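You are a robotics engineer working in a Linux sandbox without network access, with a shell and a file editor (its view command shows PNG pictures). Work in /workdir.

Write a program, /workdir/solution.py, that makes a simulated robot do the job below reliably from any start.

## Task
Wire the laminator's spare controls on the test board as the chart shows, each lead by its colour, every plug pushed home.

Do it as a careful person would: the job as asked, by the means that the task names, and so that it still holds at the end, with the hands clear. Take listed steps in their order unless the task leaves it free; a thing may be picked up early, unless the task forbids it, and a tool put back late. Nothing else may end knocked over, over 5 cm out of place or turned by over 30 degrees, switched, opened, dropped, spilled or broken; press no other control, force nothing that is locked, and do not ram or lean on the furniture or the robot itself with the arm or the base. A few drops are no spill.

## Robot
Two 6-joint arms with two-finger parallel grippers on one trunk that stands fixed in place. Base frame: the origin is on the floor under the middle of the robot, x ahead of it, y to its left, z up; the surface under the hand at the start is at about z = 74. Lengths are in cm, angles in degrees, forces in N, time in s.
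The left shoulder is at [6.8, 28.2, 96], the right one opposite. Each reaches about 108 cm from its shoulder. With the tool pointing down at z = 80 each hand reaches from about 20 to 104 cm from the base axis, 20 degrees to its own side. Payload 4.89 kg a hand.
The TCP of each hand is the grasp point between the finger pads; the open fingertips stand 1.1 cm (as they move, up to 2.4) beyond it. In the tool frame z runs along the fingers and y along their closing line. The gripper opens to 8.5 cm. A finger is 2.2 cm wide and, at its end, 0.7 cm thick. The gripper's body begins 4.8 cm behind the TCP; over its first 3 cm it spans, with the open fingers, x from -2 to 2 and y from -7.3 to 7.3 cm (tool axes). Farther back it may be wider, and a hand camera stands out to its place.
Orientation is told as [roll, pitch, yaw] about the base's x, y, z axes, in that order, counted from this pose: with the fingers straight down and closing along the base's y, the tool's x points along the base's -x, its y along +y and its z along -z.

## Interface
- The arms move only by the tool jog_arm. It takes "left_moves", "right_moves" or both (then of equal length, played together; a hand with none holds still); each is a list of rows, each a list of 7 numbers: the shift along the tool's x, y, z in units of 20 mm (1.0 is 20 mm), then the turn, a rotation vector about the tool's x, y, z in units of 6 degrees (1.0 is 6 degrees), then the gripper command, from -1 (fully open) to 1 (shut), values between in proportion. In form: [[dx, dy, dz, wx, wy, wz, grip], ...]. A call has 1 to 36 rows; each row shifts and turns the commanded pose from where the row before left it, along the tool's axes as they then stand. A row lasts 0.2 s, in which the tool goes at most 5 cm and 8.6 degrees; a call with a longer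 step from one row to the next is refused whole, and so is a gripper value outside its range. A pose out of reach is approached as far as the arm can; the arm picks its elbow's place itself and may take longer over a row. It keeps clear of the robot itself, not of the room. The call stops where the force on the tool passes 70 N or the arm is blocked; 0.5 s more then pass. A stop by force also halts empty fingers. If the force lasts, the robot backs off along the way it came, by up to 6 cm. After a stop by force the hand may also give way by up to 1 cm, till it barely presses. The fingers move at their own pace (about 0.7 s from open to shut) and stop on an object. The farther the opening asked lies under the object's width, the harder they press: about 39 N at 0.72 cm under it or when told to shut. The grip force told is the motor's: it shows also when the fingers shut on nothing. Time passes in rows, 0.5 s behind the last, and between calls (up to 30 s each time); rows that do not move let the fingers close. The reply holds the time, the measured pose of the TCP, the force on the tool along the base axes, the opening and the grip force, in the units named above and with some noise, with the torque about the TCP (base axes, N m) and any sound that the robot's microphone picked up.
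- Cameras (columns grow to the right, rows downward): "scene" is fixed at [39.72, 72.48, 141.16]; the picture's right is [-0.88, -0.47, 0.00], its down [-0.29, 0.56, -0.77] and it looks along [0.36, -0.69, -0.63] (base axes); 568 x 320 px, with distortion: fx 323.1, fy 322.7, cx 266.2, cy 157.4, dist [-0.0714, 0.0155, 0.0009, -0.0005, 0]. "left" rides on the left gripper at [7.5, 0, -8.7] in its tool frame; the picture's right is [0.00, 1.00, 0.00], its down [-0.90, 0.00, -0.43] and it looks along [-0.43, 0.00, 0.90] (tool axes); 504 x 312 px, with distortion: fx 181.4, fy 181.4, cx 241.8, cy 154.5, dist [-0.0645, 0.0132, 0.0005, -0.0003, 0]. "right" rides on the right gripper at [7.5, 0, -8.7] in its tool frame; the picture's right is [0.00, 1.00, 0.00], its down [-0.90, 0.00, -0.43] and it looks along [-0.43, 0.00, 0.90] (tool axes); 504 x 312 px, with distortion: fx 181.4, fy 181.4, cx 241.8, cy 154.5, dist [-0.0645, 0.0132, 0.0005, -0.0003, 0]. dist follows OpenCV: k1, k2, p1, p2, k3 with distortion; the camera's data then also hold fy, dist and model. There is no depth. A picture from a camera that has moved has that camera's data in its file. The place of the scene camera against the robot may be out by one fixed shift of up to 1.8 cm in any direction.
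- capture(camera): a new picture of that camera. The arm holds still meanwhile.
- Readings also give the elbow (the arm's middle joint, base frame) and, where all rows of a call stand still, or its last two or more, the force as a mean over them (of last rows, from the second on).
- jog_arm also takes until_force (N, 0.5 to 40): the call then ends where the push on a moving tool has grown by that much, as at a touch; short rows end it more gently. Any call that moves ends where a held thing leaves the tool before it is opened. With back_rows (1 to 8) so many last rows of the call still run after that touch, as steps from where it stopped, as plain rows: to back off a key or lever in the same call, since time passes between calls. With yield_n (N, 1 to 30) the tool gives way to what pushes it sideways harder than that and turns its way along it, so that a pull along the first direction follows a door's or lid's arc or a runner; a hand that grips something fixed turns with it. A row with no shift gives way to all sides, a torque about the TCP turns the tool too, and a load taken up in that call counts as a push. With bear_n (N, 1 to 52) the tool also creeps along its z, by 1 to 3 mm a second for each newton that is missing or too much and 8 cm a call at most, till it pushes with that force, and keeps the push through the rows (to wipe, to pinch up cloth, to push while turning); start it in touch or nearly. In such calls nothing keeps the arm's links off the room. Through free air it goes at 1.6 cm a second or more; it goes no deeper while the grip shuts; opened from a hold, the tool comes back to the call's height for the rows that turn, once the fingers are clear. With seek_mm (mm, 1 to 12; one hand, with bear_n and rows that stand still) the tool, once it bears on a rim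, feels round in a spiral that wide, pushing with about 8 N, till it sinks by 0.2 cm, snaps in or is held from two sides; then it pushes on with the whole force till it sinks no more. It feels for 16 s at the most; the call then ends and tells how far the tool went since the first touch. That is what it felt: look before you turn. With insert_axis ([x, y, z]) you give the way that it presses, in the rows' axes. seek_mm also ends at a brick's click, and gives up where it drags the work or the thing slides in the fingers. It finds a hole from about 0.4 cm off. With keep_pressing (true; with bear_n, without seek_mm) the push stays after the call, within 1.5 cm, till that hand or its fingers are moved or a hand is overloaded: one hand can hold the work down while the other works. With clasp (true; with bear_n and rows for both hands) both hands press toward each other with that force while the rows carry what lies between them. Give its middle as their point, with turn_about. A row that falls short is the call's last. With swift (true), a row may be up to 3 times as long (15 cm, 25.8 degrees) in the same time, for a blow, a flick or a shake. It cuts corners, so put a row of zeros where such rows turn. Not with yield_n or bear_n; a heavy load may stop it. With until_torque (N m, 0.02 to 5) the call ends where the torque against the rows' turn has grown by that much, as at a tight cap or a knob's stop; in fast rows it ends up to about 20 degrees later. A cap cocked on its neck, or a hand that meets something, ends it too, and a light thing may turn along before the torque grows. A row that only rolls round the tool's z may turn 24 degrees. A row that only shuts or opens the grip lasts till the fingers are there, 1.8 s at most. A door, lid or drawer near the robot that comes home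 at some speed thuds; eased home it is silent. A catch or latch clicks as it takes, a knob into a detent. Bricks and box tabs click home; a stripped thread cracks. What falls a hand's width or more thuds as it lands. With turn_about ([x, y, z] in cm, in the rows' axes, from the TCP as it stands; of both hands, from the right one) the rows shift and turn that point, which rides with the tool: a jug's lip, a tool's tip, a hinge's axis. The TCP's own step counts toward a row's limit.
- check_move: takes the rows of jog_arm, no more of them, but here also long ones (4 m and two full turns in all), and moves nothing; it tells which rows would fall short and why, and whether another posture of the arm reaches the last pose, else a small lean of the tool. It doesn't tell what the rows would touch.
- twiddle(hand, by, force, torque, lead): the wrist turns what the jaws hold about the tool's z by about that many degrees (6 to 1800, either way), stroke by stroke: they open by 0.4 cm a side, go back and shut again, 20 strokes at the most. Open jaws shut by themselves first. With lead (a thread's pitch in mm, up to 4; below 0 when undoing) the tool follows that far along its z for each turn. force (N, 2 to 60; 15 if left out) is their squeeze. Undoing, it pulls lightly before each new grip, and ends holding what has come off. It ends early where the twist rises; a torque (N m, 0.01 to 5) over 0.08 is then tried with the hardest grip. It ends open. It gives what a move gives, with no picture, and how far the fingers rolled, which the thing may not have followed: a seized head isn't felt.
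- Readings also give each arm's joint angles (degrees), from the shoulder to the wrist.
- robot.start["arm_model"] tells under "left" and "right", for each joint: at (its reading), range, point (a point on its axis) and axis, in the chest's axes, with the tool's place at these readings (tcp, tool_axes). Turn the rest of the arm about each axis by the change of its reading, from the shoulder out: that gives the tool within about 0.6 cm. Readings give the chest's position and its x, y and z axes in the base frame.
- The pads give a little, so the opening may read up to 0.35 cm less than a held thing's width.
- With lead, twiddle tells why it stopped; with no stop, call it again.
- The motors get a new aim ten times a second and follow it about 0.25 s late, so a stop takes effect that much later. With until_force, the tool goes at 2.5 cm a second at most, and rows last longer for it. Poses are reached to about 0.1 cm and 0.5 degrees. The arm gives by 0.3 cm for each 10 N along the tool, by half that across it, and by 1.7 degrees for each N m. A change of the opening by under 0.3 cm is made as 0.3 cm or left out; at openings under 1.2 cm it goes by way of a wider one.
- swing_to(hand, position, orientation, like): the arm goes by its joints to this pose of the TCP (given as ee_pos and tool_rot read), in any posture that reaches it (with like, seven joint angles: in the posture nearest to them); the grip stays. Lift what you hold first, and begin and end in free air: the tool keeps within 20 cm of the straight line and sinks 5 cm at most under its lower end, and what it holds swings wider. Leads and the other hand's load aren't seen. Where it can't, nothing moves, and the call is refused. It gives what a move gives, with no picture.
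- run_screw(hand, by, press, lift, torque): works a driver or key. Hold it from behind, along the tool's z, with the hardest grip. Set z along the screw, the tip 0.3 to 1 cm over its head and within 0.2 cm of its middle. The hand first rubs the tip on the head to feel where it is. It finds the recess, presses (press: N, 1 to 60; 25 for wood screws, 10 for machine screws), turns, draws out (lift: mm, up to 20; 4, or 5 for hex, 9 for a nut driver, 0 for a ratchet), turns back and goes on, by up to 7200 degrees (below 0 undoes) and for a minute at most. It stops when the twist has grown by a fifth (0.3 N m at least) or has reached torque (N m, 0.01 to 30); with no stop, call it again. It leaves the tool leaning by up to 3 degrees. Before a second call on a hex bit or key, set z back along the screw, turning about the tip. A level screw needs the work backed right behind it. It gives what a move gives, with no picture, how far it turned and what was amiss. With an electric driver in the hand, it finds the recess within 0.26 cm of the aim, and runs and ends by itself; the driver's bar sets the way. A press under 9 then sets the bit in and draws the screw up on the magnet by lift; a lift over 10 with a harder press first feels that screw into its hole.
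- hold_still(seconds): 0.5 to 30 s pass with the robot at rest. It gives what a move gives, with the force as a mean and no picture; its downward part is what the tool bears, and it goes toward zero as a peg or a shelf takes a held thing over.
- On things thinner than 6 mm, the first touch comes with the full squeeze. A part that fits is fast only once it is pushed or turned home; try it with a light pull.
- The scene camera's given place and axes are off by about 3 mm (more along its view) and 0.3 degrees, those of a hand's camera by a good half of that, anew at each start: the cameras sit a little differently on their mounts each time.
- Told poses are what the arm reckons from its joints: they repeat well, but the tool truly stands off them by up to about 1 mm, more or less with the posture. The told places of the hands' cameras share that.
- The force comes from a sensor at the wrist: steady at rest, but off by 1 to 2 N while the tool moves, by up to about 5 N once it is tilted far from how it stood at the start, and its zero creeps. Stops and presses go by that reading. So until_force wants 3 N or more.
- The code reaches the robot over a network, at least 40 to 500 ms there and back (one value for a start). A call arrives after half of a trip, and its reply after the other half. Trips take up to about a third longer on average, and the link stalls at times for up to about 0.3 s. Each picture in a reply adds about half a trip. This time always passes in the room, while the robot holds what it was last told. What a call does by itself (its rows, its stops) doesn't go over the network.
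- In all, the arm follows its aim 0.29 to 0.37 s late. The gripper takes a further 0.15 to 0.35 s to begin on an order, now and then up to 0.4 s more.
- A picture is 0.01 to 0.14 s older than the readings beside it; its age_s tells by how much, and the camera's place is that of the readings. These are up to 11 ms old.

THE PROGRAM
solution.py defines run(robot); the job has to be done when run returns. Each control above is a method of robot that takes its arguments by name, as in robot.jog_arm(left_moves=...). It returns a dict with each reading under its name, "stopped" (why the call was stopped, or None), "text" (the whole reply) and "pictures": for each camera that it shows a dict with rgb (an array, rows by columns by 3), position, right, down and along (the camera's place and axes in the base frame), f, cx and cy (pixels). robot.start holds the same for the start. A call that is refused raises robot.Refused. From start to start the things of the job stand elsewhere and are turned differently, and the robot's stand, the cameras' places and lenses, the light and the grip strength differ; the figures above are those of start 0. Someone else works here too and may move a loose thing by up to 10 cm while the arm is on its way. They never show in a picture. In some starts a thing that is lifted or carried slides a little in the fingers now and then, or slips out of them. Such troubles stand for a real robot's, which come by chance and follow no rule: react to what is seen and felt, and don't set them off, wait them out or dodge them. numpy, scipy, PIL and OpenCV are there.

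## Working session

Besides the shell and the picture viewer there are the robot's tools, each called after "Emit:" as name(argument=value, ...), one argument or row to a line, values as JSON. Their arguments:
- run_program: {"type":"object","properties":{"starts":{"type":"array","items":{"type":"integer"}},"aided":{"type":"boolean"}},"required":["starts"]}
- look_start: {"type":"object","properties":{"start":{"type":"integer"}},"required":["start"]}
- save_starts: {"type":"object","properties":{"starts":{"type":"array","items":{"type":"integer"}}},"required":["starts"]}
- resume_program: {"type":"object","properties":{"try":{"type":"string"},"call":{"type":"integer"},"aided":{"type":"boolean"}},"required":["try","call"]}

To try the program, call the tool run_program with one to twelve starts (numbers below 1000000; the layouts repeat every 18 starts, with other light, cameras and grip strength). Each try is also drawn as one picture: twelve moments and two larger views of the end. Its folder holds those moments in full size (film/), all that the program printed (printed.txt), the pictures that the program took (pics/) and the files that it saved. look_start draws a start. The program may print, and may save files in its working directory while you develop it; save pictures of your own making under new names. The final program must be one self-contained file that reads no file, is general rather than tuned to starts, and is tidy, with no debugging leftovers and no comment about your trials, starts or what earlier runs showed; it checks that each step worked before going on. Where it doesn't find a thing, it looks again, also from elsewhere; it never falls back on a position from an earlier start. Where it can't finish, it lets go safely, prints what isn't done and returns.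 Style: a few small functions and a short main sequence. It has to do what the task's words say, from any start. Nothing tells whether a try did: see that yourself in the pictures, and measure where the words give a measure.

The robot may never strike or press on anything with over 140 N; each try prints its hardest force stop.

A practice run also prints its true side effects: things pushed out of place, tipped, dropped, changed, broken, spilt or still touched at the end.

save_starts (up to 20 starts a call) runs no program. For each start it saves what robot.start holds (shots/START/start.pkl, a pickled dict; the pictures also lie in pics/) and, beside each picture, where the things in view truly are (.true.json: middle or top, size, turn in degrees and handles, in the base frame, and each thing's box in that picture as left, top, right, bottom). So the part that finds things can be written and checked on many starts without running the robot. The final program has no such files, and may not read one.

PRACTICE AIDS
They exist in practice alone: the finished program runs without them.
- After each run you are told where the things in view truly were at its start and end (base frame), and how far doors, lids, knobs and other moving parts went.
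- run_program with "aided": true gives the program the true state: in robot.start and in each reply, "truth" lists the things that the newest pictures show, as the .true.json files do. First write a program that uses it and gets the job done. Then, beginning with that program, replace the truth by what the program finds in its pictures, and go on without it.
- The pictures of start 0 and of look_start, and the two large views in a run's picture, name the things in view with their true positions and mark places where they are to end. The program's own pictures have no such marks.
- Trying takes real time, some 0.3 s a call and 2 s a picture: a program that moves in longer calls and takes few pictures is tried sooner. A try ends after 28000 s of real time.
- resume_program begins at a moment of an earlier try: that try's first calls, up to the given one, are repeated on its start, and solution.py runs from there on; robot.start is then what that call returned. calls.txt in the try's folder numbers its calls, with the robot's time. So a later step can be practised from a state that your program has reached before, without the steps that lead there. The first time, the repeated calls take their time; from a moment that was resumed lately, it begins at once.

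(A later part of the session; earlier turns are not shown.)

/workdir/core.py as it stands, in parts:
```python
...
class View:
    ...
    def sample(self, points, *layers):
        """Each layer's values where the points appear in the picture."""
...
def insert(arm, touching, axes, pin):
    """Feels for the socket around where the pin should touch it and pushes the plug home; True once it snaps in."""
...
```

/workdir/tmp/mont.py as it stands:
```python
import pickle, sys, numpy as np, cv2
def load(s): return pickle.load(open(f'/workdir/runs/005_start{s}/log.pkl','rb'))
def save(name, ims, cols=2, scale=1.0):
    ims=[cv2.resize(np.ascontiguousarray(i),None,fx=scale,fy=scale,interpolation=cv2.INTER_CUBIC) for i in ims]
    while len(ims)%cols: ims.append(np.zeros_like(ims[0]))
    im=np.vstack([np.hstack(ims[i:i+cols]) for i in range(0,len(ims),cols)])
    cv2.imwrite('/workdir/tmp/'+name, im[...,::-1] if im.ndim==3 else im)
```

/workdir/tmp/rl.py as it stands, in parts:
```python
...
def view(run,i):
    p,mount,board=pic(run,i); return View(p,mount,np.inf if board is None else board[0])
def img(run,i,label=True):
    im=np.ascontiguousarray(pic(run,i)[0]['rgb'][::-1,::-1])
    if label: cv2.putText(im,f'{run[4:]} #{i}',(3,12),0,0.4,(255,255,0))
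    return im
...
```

View /workdir/runs/008_start2/film.png

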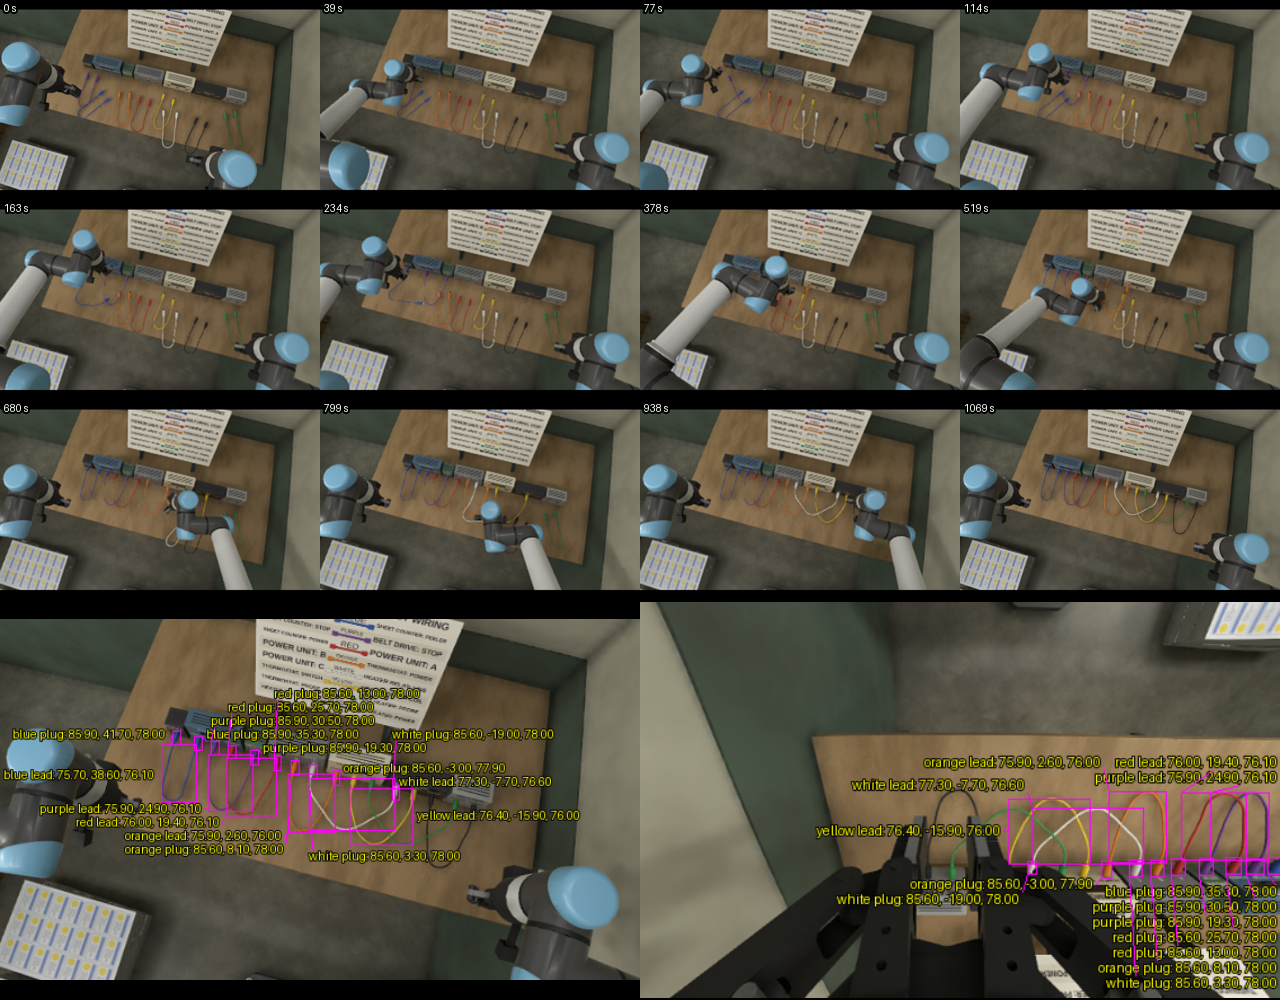

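```bash
cd /workdir && for r in 0 1 4 6 7 10 12; do echo "== $r"; grep -n -B4 "FAILED [a-fh-z]" runs/008_start$r/log.txt | grep -E "stop|FAILED|shut" | sed -e 's/stop .*): /stop /' -e 's/the push on the tool has changed by as much as you asked//' | cut -c1-200; done
```

```text
== 0
553-    stop the force on the tool changed by as much as was asked; the commanded pose now lies on the row's line, as far along as the tool got [ 70.32 -37.13  76.94] 2.290
555-  shut 1.410
556-    stop the force on the tool changed by as much as was asked; the commanded pose now lies on the row's line, as far along as the tool got [ 69.71 -37.06  77.15] 0.070
557:  FAILED thermostat probe
== 1
307-  shut 1.400
308-    stop the force on the tool changed by as much as was asked; the commanded pose now lies on the row's line, as far along as the tool got [74.17 -9.18 77.72] 1.490
309:  FAILED thermostat switch
438-  shut 1.400
439-    stop the force on the tool changed by as much as was asked; the commanded pose now lies on the row's line, as far along as the tool got [ 78.07 -24.48  82.99] 1.400
440:  FAILED thermostat probe
455-  shut 1.400
456-    stop the force on the tool changed by as much as was asked; the commanded pose now lies on the row's line, as far along as the tool got [ 76.26 -24.05  82.99] 1.400
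457:  FAILED thermostat probe
474-  shut 1.400
475-    stop the force on the tool changed by as much as was asked; the commanded pose now lies on the row's line, as far along as the tool got [ 74.77 -24.51  82.8 ] 1.400
476:  FAILED thermostat probe
== 4
377-  shut 1.400
378-    stop the force on the tool changed by as much as was asked; the commanded pose now lies on the row's line, as far along as the tool got [ 80.9  -20.5   82.83] 1.400
379:  FAILED thermostat probe
== 6
90-  shut 1.410
91-    stop the force on the tool changed by as much as was asked; the commanded pose now lies on the row's line, as far along as the tool got [80.77 37.22 82.87] 1.360
92:  FAILED counter feeler
320-    stop the force on the tool changed by as much as was asked; the commanded pose now lies on the row's line, as far along as the tool got [ 74.07 -16.16  76.95] 2.350
322-  shut 1.410
323-    stop the force on the tool changed by as much as was asked; the commanded pose now lies on the row's line, as far along as the tool got [80.02 -1.56 83.  ] 1.410
324:  FAILED power unit C
408-  shut 1.410
409-    stop the force on the tool changed by as much as was asked; the commanded pose now lies on the row's line, as far along as the tool got [ 80.02 -20.89  82.88] 1.410
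410:  FAILED heater power
== 7
58-  shut 1.400
59-    stop the force on the tool changed by as much as was asked; the commanded pose now lies on the row's line, as far along as the tool got [80.87 39.68 83.15] 1.400
60:  FAILED feeler signal
== 10
337-    stop the force on the tool changed by as much as was asked; the commanded pose now lies on the row's line, as far along as the tool got [ 75.99 -18.8   76.84] 2.310
339-  shut 1.410
340-    stop the force on the tool changed by as much as was asked; the commanded pose now lies on the row's line, as far along as the tool got [ 78.4  -28.96  82.92] 1.410
341:  FAILED heater power
358-  shut 1.360
359-    stop the force on the tool changed by as much as was asked; the commanded pose now lies on the row's line, as far along as the tool got [ 78.25 -30.08  82.9 ] 1.360
360:  FAILED heater power
378-  shut 1.410
379-    stop the force on the tool changed by as much as was asked; the commanded pose now lies on the row's line, as far along as the tool got [ 79.22 -29.57  82.96] 1.410
380:  FAILED heater power
== 12
58-  shut 1.400
59-    stop the force on the tool changed by as much as was asked; the commanded pose now lies on the row's line, as far along as the tool got [81.07 38.75 82.95] 1.400
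60:  FAILED feeler signal
111-  shut 1.400
112-    stop the force on the tool changed by as much as was asked; the commanded pose now lies on the row's line, as far along as the tool got [81.04 36.57 82.95] 1.400
113:  FAILED counter feeler
269-  shut 1.400
270-    stop the force on the tool changed by as much as was asked; the commanded pose now lies on the row's line, as far along as the tool got [81.12 36.75 82.96] 1.400
271:  FAILED counter feeler
```

```bash
cd /workdir && head -30 runs/008_start4/calls.txt | cut -c1-250; grep -m3 stop runs/008_start4/log.txt
```

```text
1 1.6 s jog_arm
2 2.8 s jog_arm
3 4.6 s jog_arm
4 6.6 s jog_arm
5 8.8 s jog_arm
6 9.0 s capture
7 11.4 s jog_arm
8 11.6 s capture
9 13.5 s jog_arm
10 13.7 s capture
11 16.8 s jog_arm
12 17.0 s capture
13 21.5 s jog_arm
14 21.6 s capture
15 23.2 s jog_arm
16 23.4 s capture
17 24.9 s jog_arm
18 25.1 s capture
19 27.5 s jog_arm
20 27.7 s capture
21 30.3 s jog_arm
22 30.5 s capture
23 32.8 s jog_arm
24 33.0 s capture
25 34.6 s jog_arm
26 37.9 s jog_arm
27 40.0 s jog_arm
28 41.5 s jog_arm
29 43.1 s jog_arm
30 46.3 s jog_arm
purple ['counter stop', 'drive stop'] 16.800
    stop stopped in row 10 (left hand): the force on the tool changed by as much as was asked; the commanded pose now lies on the row's line, as far along as the tool got [84.36 19.28 80.  ] 1.400
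    stop stopped in row 17 (left hand): the force on the tool changed by as much as was asked; the commanded pose now lies on the row's line, as far along as the tool got [85.14 19.26 79.89] 1.400
```

```bash
cd /workdir/tmp && python - <<'E'
from rl import *
ims=[img('008_start7',i) for i in (17,21,23)]+[img('008_start12',i) for i in (17,21,23)]+[img('008_start12',i) for i in (32,36,38)]+[img('008_start6',i) for i in (26,30,32)]
save('a.png',ims,3,1.0)
E
```

```text
(no output)
```

View /workdir/tmp/a.png

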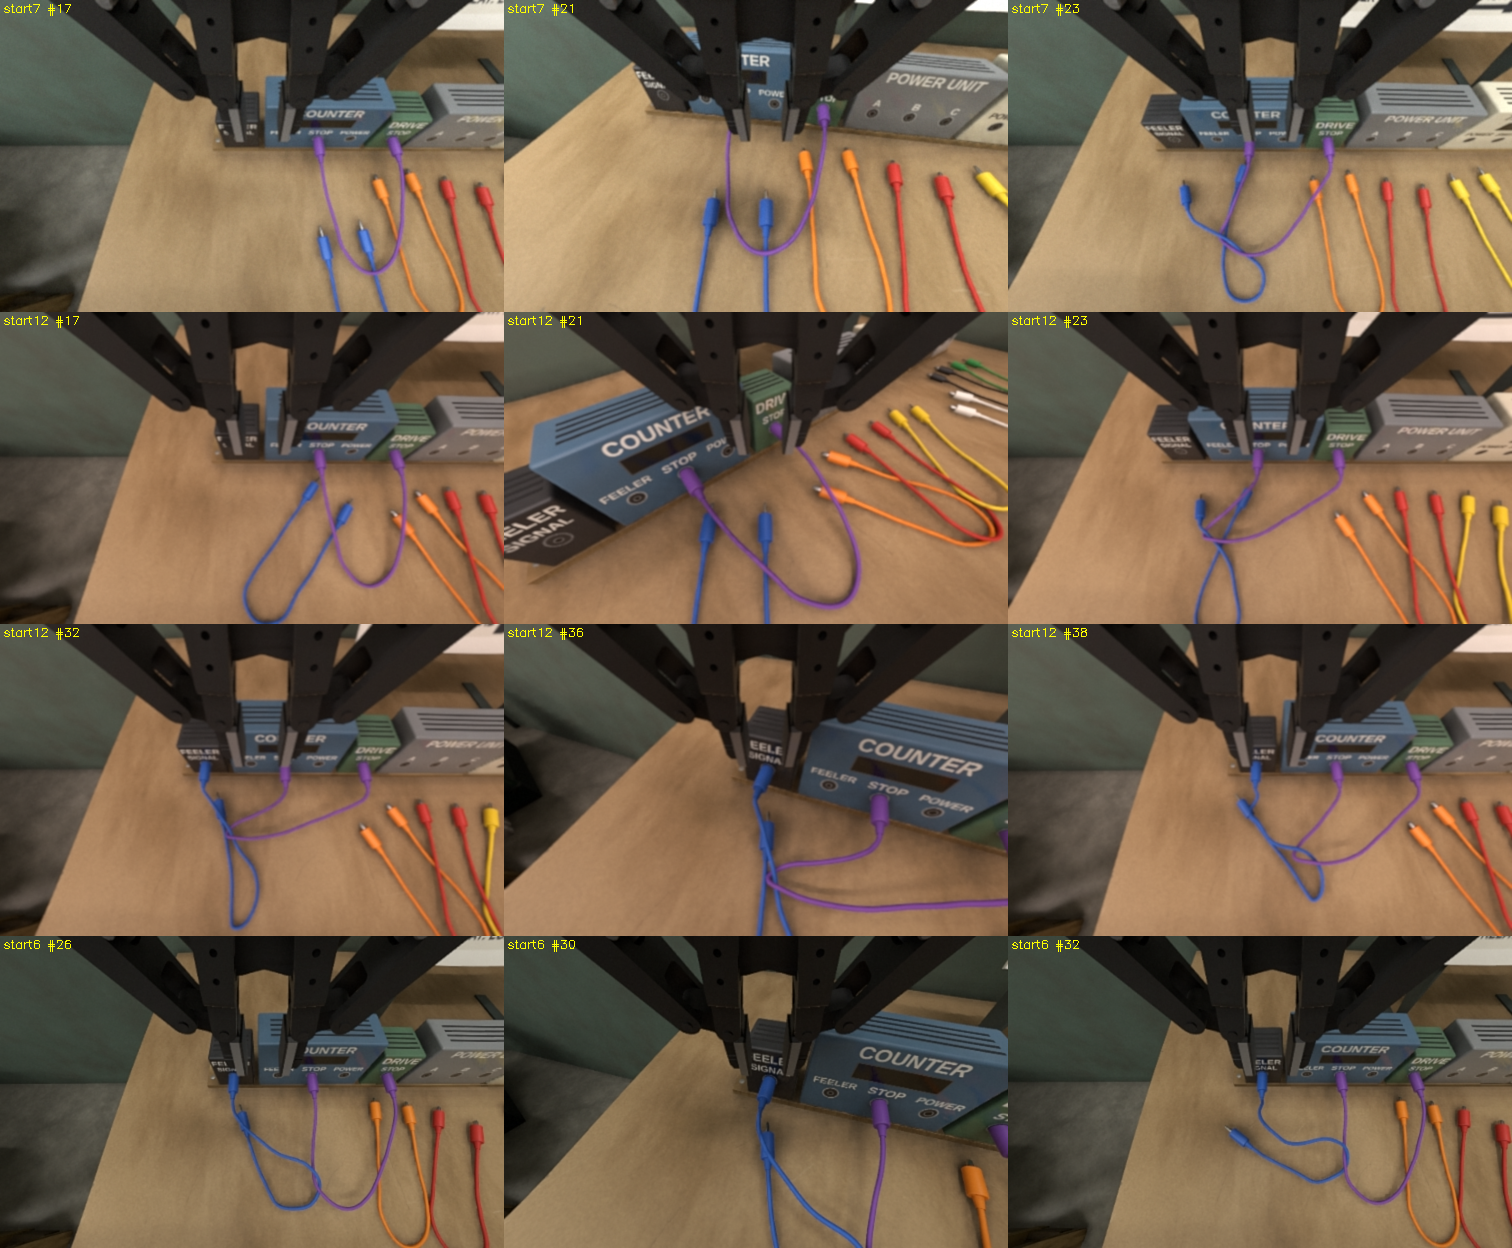

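```bash
cd /workdir/tmp && cat > plan.py <<'E'
from rl import *
def plan(views,x=(50,92),y=(-62,66),cell=0.12,z=74.3):
    X,Y=np.meshgrid(np.arange(x[1],x[0],-cell),np.arange(y[1],y[0],-cell),indexing='ij')
    P=np.dstack([X,Y,np.full_like(X,z)]); out=np.zeros(X.shape+(3,)); best=np.full(X.shape,1e9)
    for v in views:
        rgb=np.float32(v.picture['rgb']); r,g,b,u=v.sample(P,rgb[...,0],rgb[...,1],rgb[...,2],v.unhidden)
        d=np.linalg.norm(P-v.eye,axis=2)+1e9*(u<0.99)+1e9*(((P-v.eye)@v.axes[2])<3); m=d<best; best[m]=d[m]; out[m]=np.dstack([r,g,b])[m]
    out=out.astype(np.uint8)
    for yy in range(-60,61,10):
        c=int((y[1]-yy)/cell); cv2.line(out,(c,0),(c,8),(255,255,0)); cv2.putText(out,str(yy),(c+2,12),0,0.35,(255,255,0))
    for xx in range(50,91,10):
        r=int((x[1]-xx)/cell); cv2.line(out,(0,r),(8,r),(255,255,0)); cv2.putText(out,str(xx),(9,r+3),0,0.35,(255,255,0))
    return out
E
python - <<'E'
import sys; sys.path.insert(0,'/workdir/tmp')
from plan import *
ims=[plan([view(r,i) for i in (4,5,6)],y=(0,75),cell=0.15) for r in ('008_start0','008_start4','008_start7','008_start10','008_start12','008_start6')]
save('a.png',ims,3,1.0)
E
python - <<'E'
import json,glob
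for s in range(18):
    f=glob.glob(f'/workdir/shots/{s}/pics/*scene*.true.json')[0]
    d=json.load(open(f)); 
    if s==0: print(str(d)[:600])
E
```

```text
{'time_s': 0.0, 'things': [{'name': 'blue lead', 'centre': [69.6, 33.0, 74.3], 'corners': [[75.4, 26.8, 74.7], [78.0, 31.7, 74.7], [65.1, 37.7, 74.2], [63.2, 34.1, 74.2]], 'top_z': 74.7, 'box': [205, 216, 251, 267]}, {'name': 'blue plug', 'centre': [80.1, 30.6, 74.7], 'size': [1.4, 1.4, 5.1], 'yaw': -118.0, 'tilt': 90, 'foot_top_z': [74.0, 75.4], 'box': [197, 213, 207, 227]}, {'name': 'blue plug', 'centre': [77.5, 25.7, 74.7], 'size': [1.4, 1.4, 5.1], 'yaw': -118.0, 'tilt': 90, 'foot_top_z': [74.0, 75.4], 'box': [216, 205, 225, 217]}, {'name': 'purple lead', 'centre': [64.0, 43.4, 74.3], 'corn
```

View /workdir/tmp/a.png

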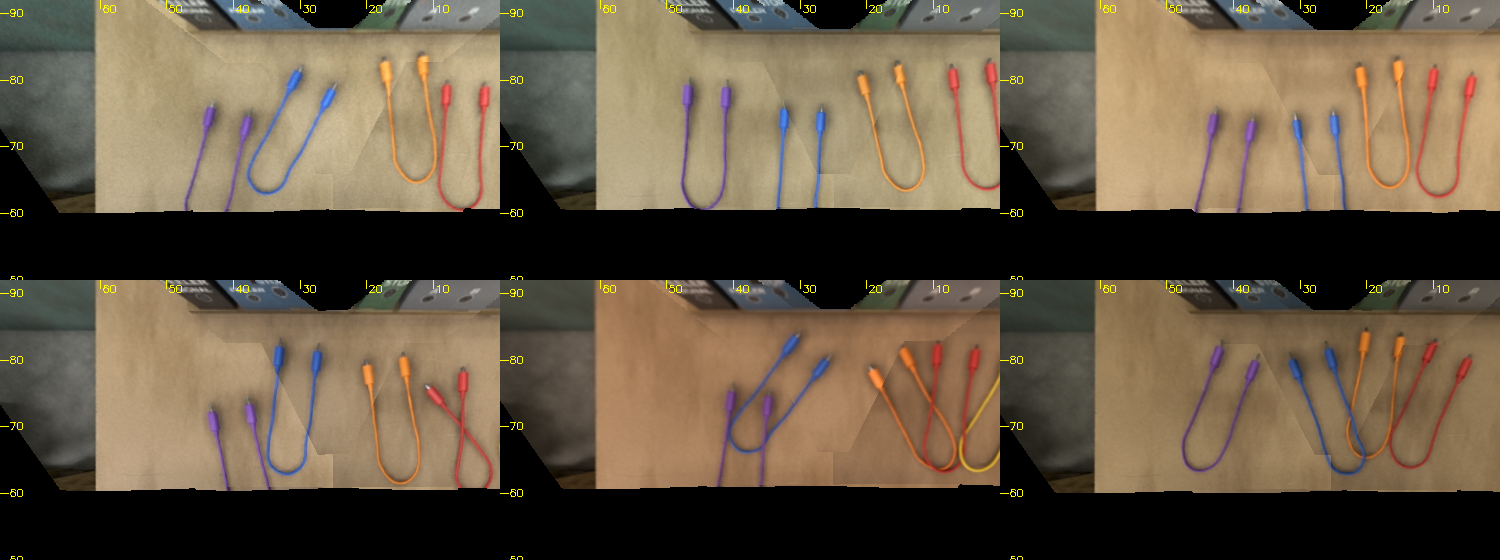

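```bash
cd /workdir/tmp && python - <<'E'
from rl import *
ims=[img('008_start4',i) for i in (47,50,53)]+[img('008_start6',i) for i in (104,131,137)]+[img('008_start0',i) for i in (59,161,165)]+[img('008_start1',i) for i in (83,89,146)]
save('a.png',ims,3,1.0)
d=pickle.load(open('/workdir/shots/0/start.pkl','rb'))
for s in ('left','right'): print([ (j['at'],j['range']) for j in d['arm_model'][s]['joints']] if 'joints' in d['arm_model'][s] else d['arm_model'][s])
E
grep -A12 "^red \['power unit A'\] 381" ../runs/008_start4/log.txt; grep -A8 "^black.* 8[34]" ../runs/008_start6/log.txt | grep -v pic | cut -c1-120; sed -n 545,560p ../runs/008_start0/log.txt | cut -c1-60,150-
```

```text
{'at': [-3.16, 4.55, 0.0, 88.07, 92.62, 89.98, -3.18], 'range': [[-170.0, 170.0], [-95.0, 112.0], [0.0, 0.0], [2.0, 164.0], [-66.0, 273.0], [-170.0, 170.0], [-175.0, 175.0]], 'point': [[6.0, 42.0, 0.0], [6.76, 28.22, 0.0], [6.76, 28.22, 0.0], [9.4, 41.49, 42.37], [48.5, 43.64, 40.58], [49.2, 30.96, 40.58], [59.19, 31.51, 30.58]], 'axis': [[0.0, 0.0, -1.0], [-0.0551, 0.9985, 0.0], [0.0, 0.0, 0.0], [-0.0551, 0.9985, 0.0], [0.0551, -0.9985, 0.0], [0.9985, 0.0551, 0.0001], [-0.0001, 0.0003, 1.0]], 'slides': [False, False, False, False, False, False, False], 'tcp': [59.19, 31.51, 16.37], 'tool_axes': [[-1.0, 0.0004, -0.0001], [0.0004, 1.0, -0.0003], [0.0001, -0.0003, -1.0]]}
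{'at': [12.79, 12.68, 0.0, 86.29, 99.0, 89.93, 12.82], 'range': [[-170.0, 170.0], [-95.0, 112.0], [0.0, 0.0], [2.0, 164.0], [-66.0, 273.0], [-170.0, 170.0], [-175.0, 175.0]], 'point': [[6.0, -42.0, 0.0], [2.94, -28.54, 0.0], [2.94, -28.54, 0.0], [14.94, -39.25, 41.46], [52.7, -30.68, 35.36], [49.89, -18.29, 35.36], [59.64, -16.07, 25.36]], 'axis': [[0.0, 0.0, 1.0], [-0.2214, 0.9752, 0.0], [0.0, 0.0, 0.0], [-0.2214, 0.9752, 0.0], [0.2214, -0.9752, 0.0], [-0.9752, -0.2214, -0.0006], [0.0003, 0.0014, -1.0]], 'slides': [False, False, False, False, False, False, False], 'tcp': [59.65, -16.05, 11.16], 'tool_axes': [[-1.0, 0.0005, -0.0003], [0.0005, 1.0, 0.0014], [0.0003, 0.0014, -1.0]]}
red ['power unit A'] 381.300
    pic 49
    pic 50
    pic 51
  cand red [  71.7    13.17   74.4  -130.65    1.12] 0.170
  cand red [79.29 21.94 74.96 50.3   8.04] 0.154
red ['power unit A'] 386.500
    pic 52
    pic 53
    pic 54
  cand red [  71.7    13.17   74.31 -129.93   -4.03] 0.161
  cand red [78.12 20.07 76.02 98.5   8.27] 0.147
red ['power unit A'] 392.200
black ['relay load', 'heater power'] 838.100
  cand black [ 81.57 -19.48  74.98 -25.91   1.93] 0.216
black ['relay load', 'heater power'] 843.000
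  cand black [  81.08  -19.97   74.96 -171.17    2.9 ] 0.102
  cand black [ 81.6  -20.09  74.56   1.42  -4.21] 0.135
  crowd [9.89]
  cord [9.89 9.28 9.18 9.17] [  84.04  -19.51   74.7  -171.17    0.  ]
black ['relay load', 'heater power'] 848.500
  cand black [ 81.7  -19.82  74.69 -16.99 -22.22] 0.098
  cand black [ 81.95 -19.72  73.58 -15.4  -31.11] 0.073
  crowd [0.02]
  cand green [ 70.64 -42.87  74.71  -7.86  -2.03] 0.012
  cand green [ 59.28 -41.57  74.92 172.47  15.26] 0.072
  cand green [ 62.22 -36.09  74.36 168.96   1.68] 0.239
  crowd [9.61 0.36]
    pic 164
    pic 165
    pic 166
  plug [ 71.12 -37.25  74.7   -5.5   -0.51] 0.025 0.364
    stop stopped in row 6 (right hand): the force on the tooalong as the tool got [ 70.32 -37.13  76.94] 2.290
  down [-0.03  0.05  0.23]
  shut 1.410
    stop stopped in row 4 (right hand): the force on the tooalong as the tool got [ 69.71 -37.06  77.15] 0.070
  FAILED thermostat probe
green ['thermostat probe', 'heater probe'] 1138.000
    pic 167
    pic 168
```

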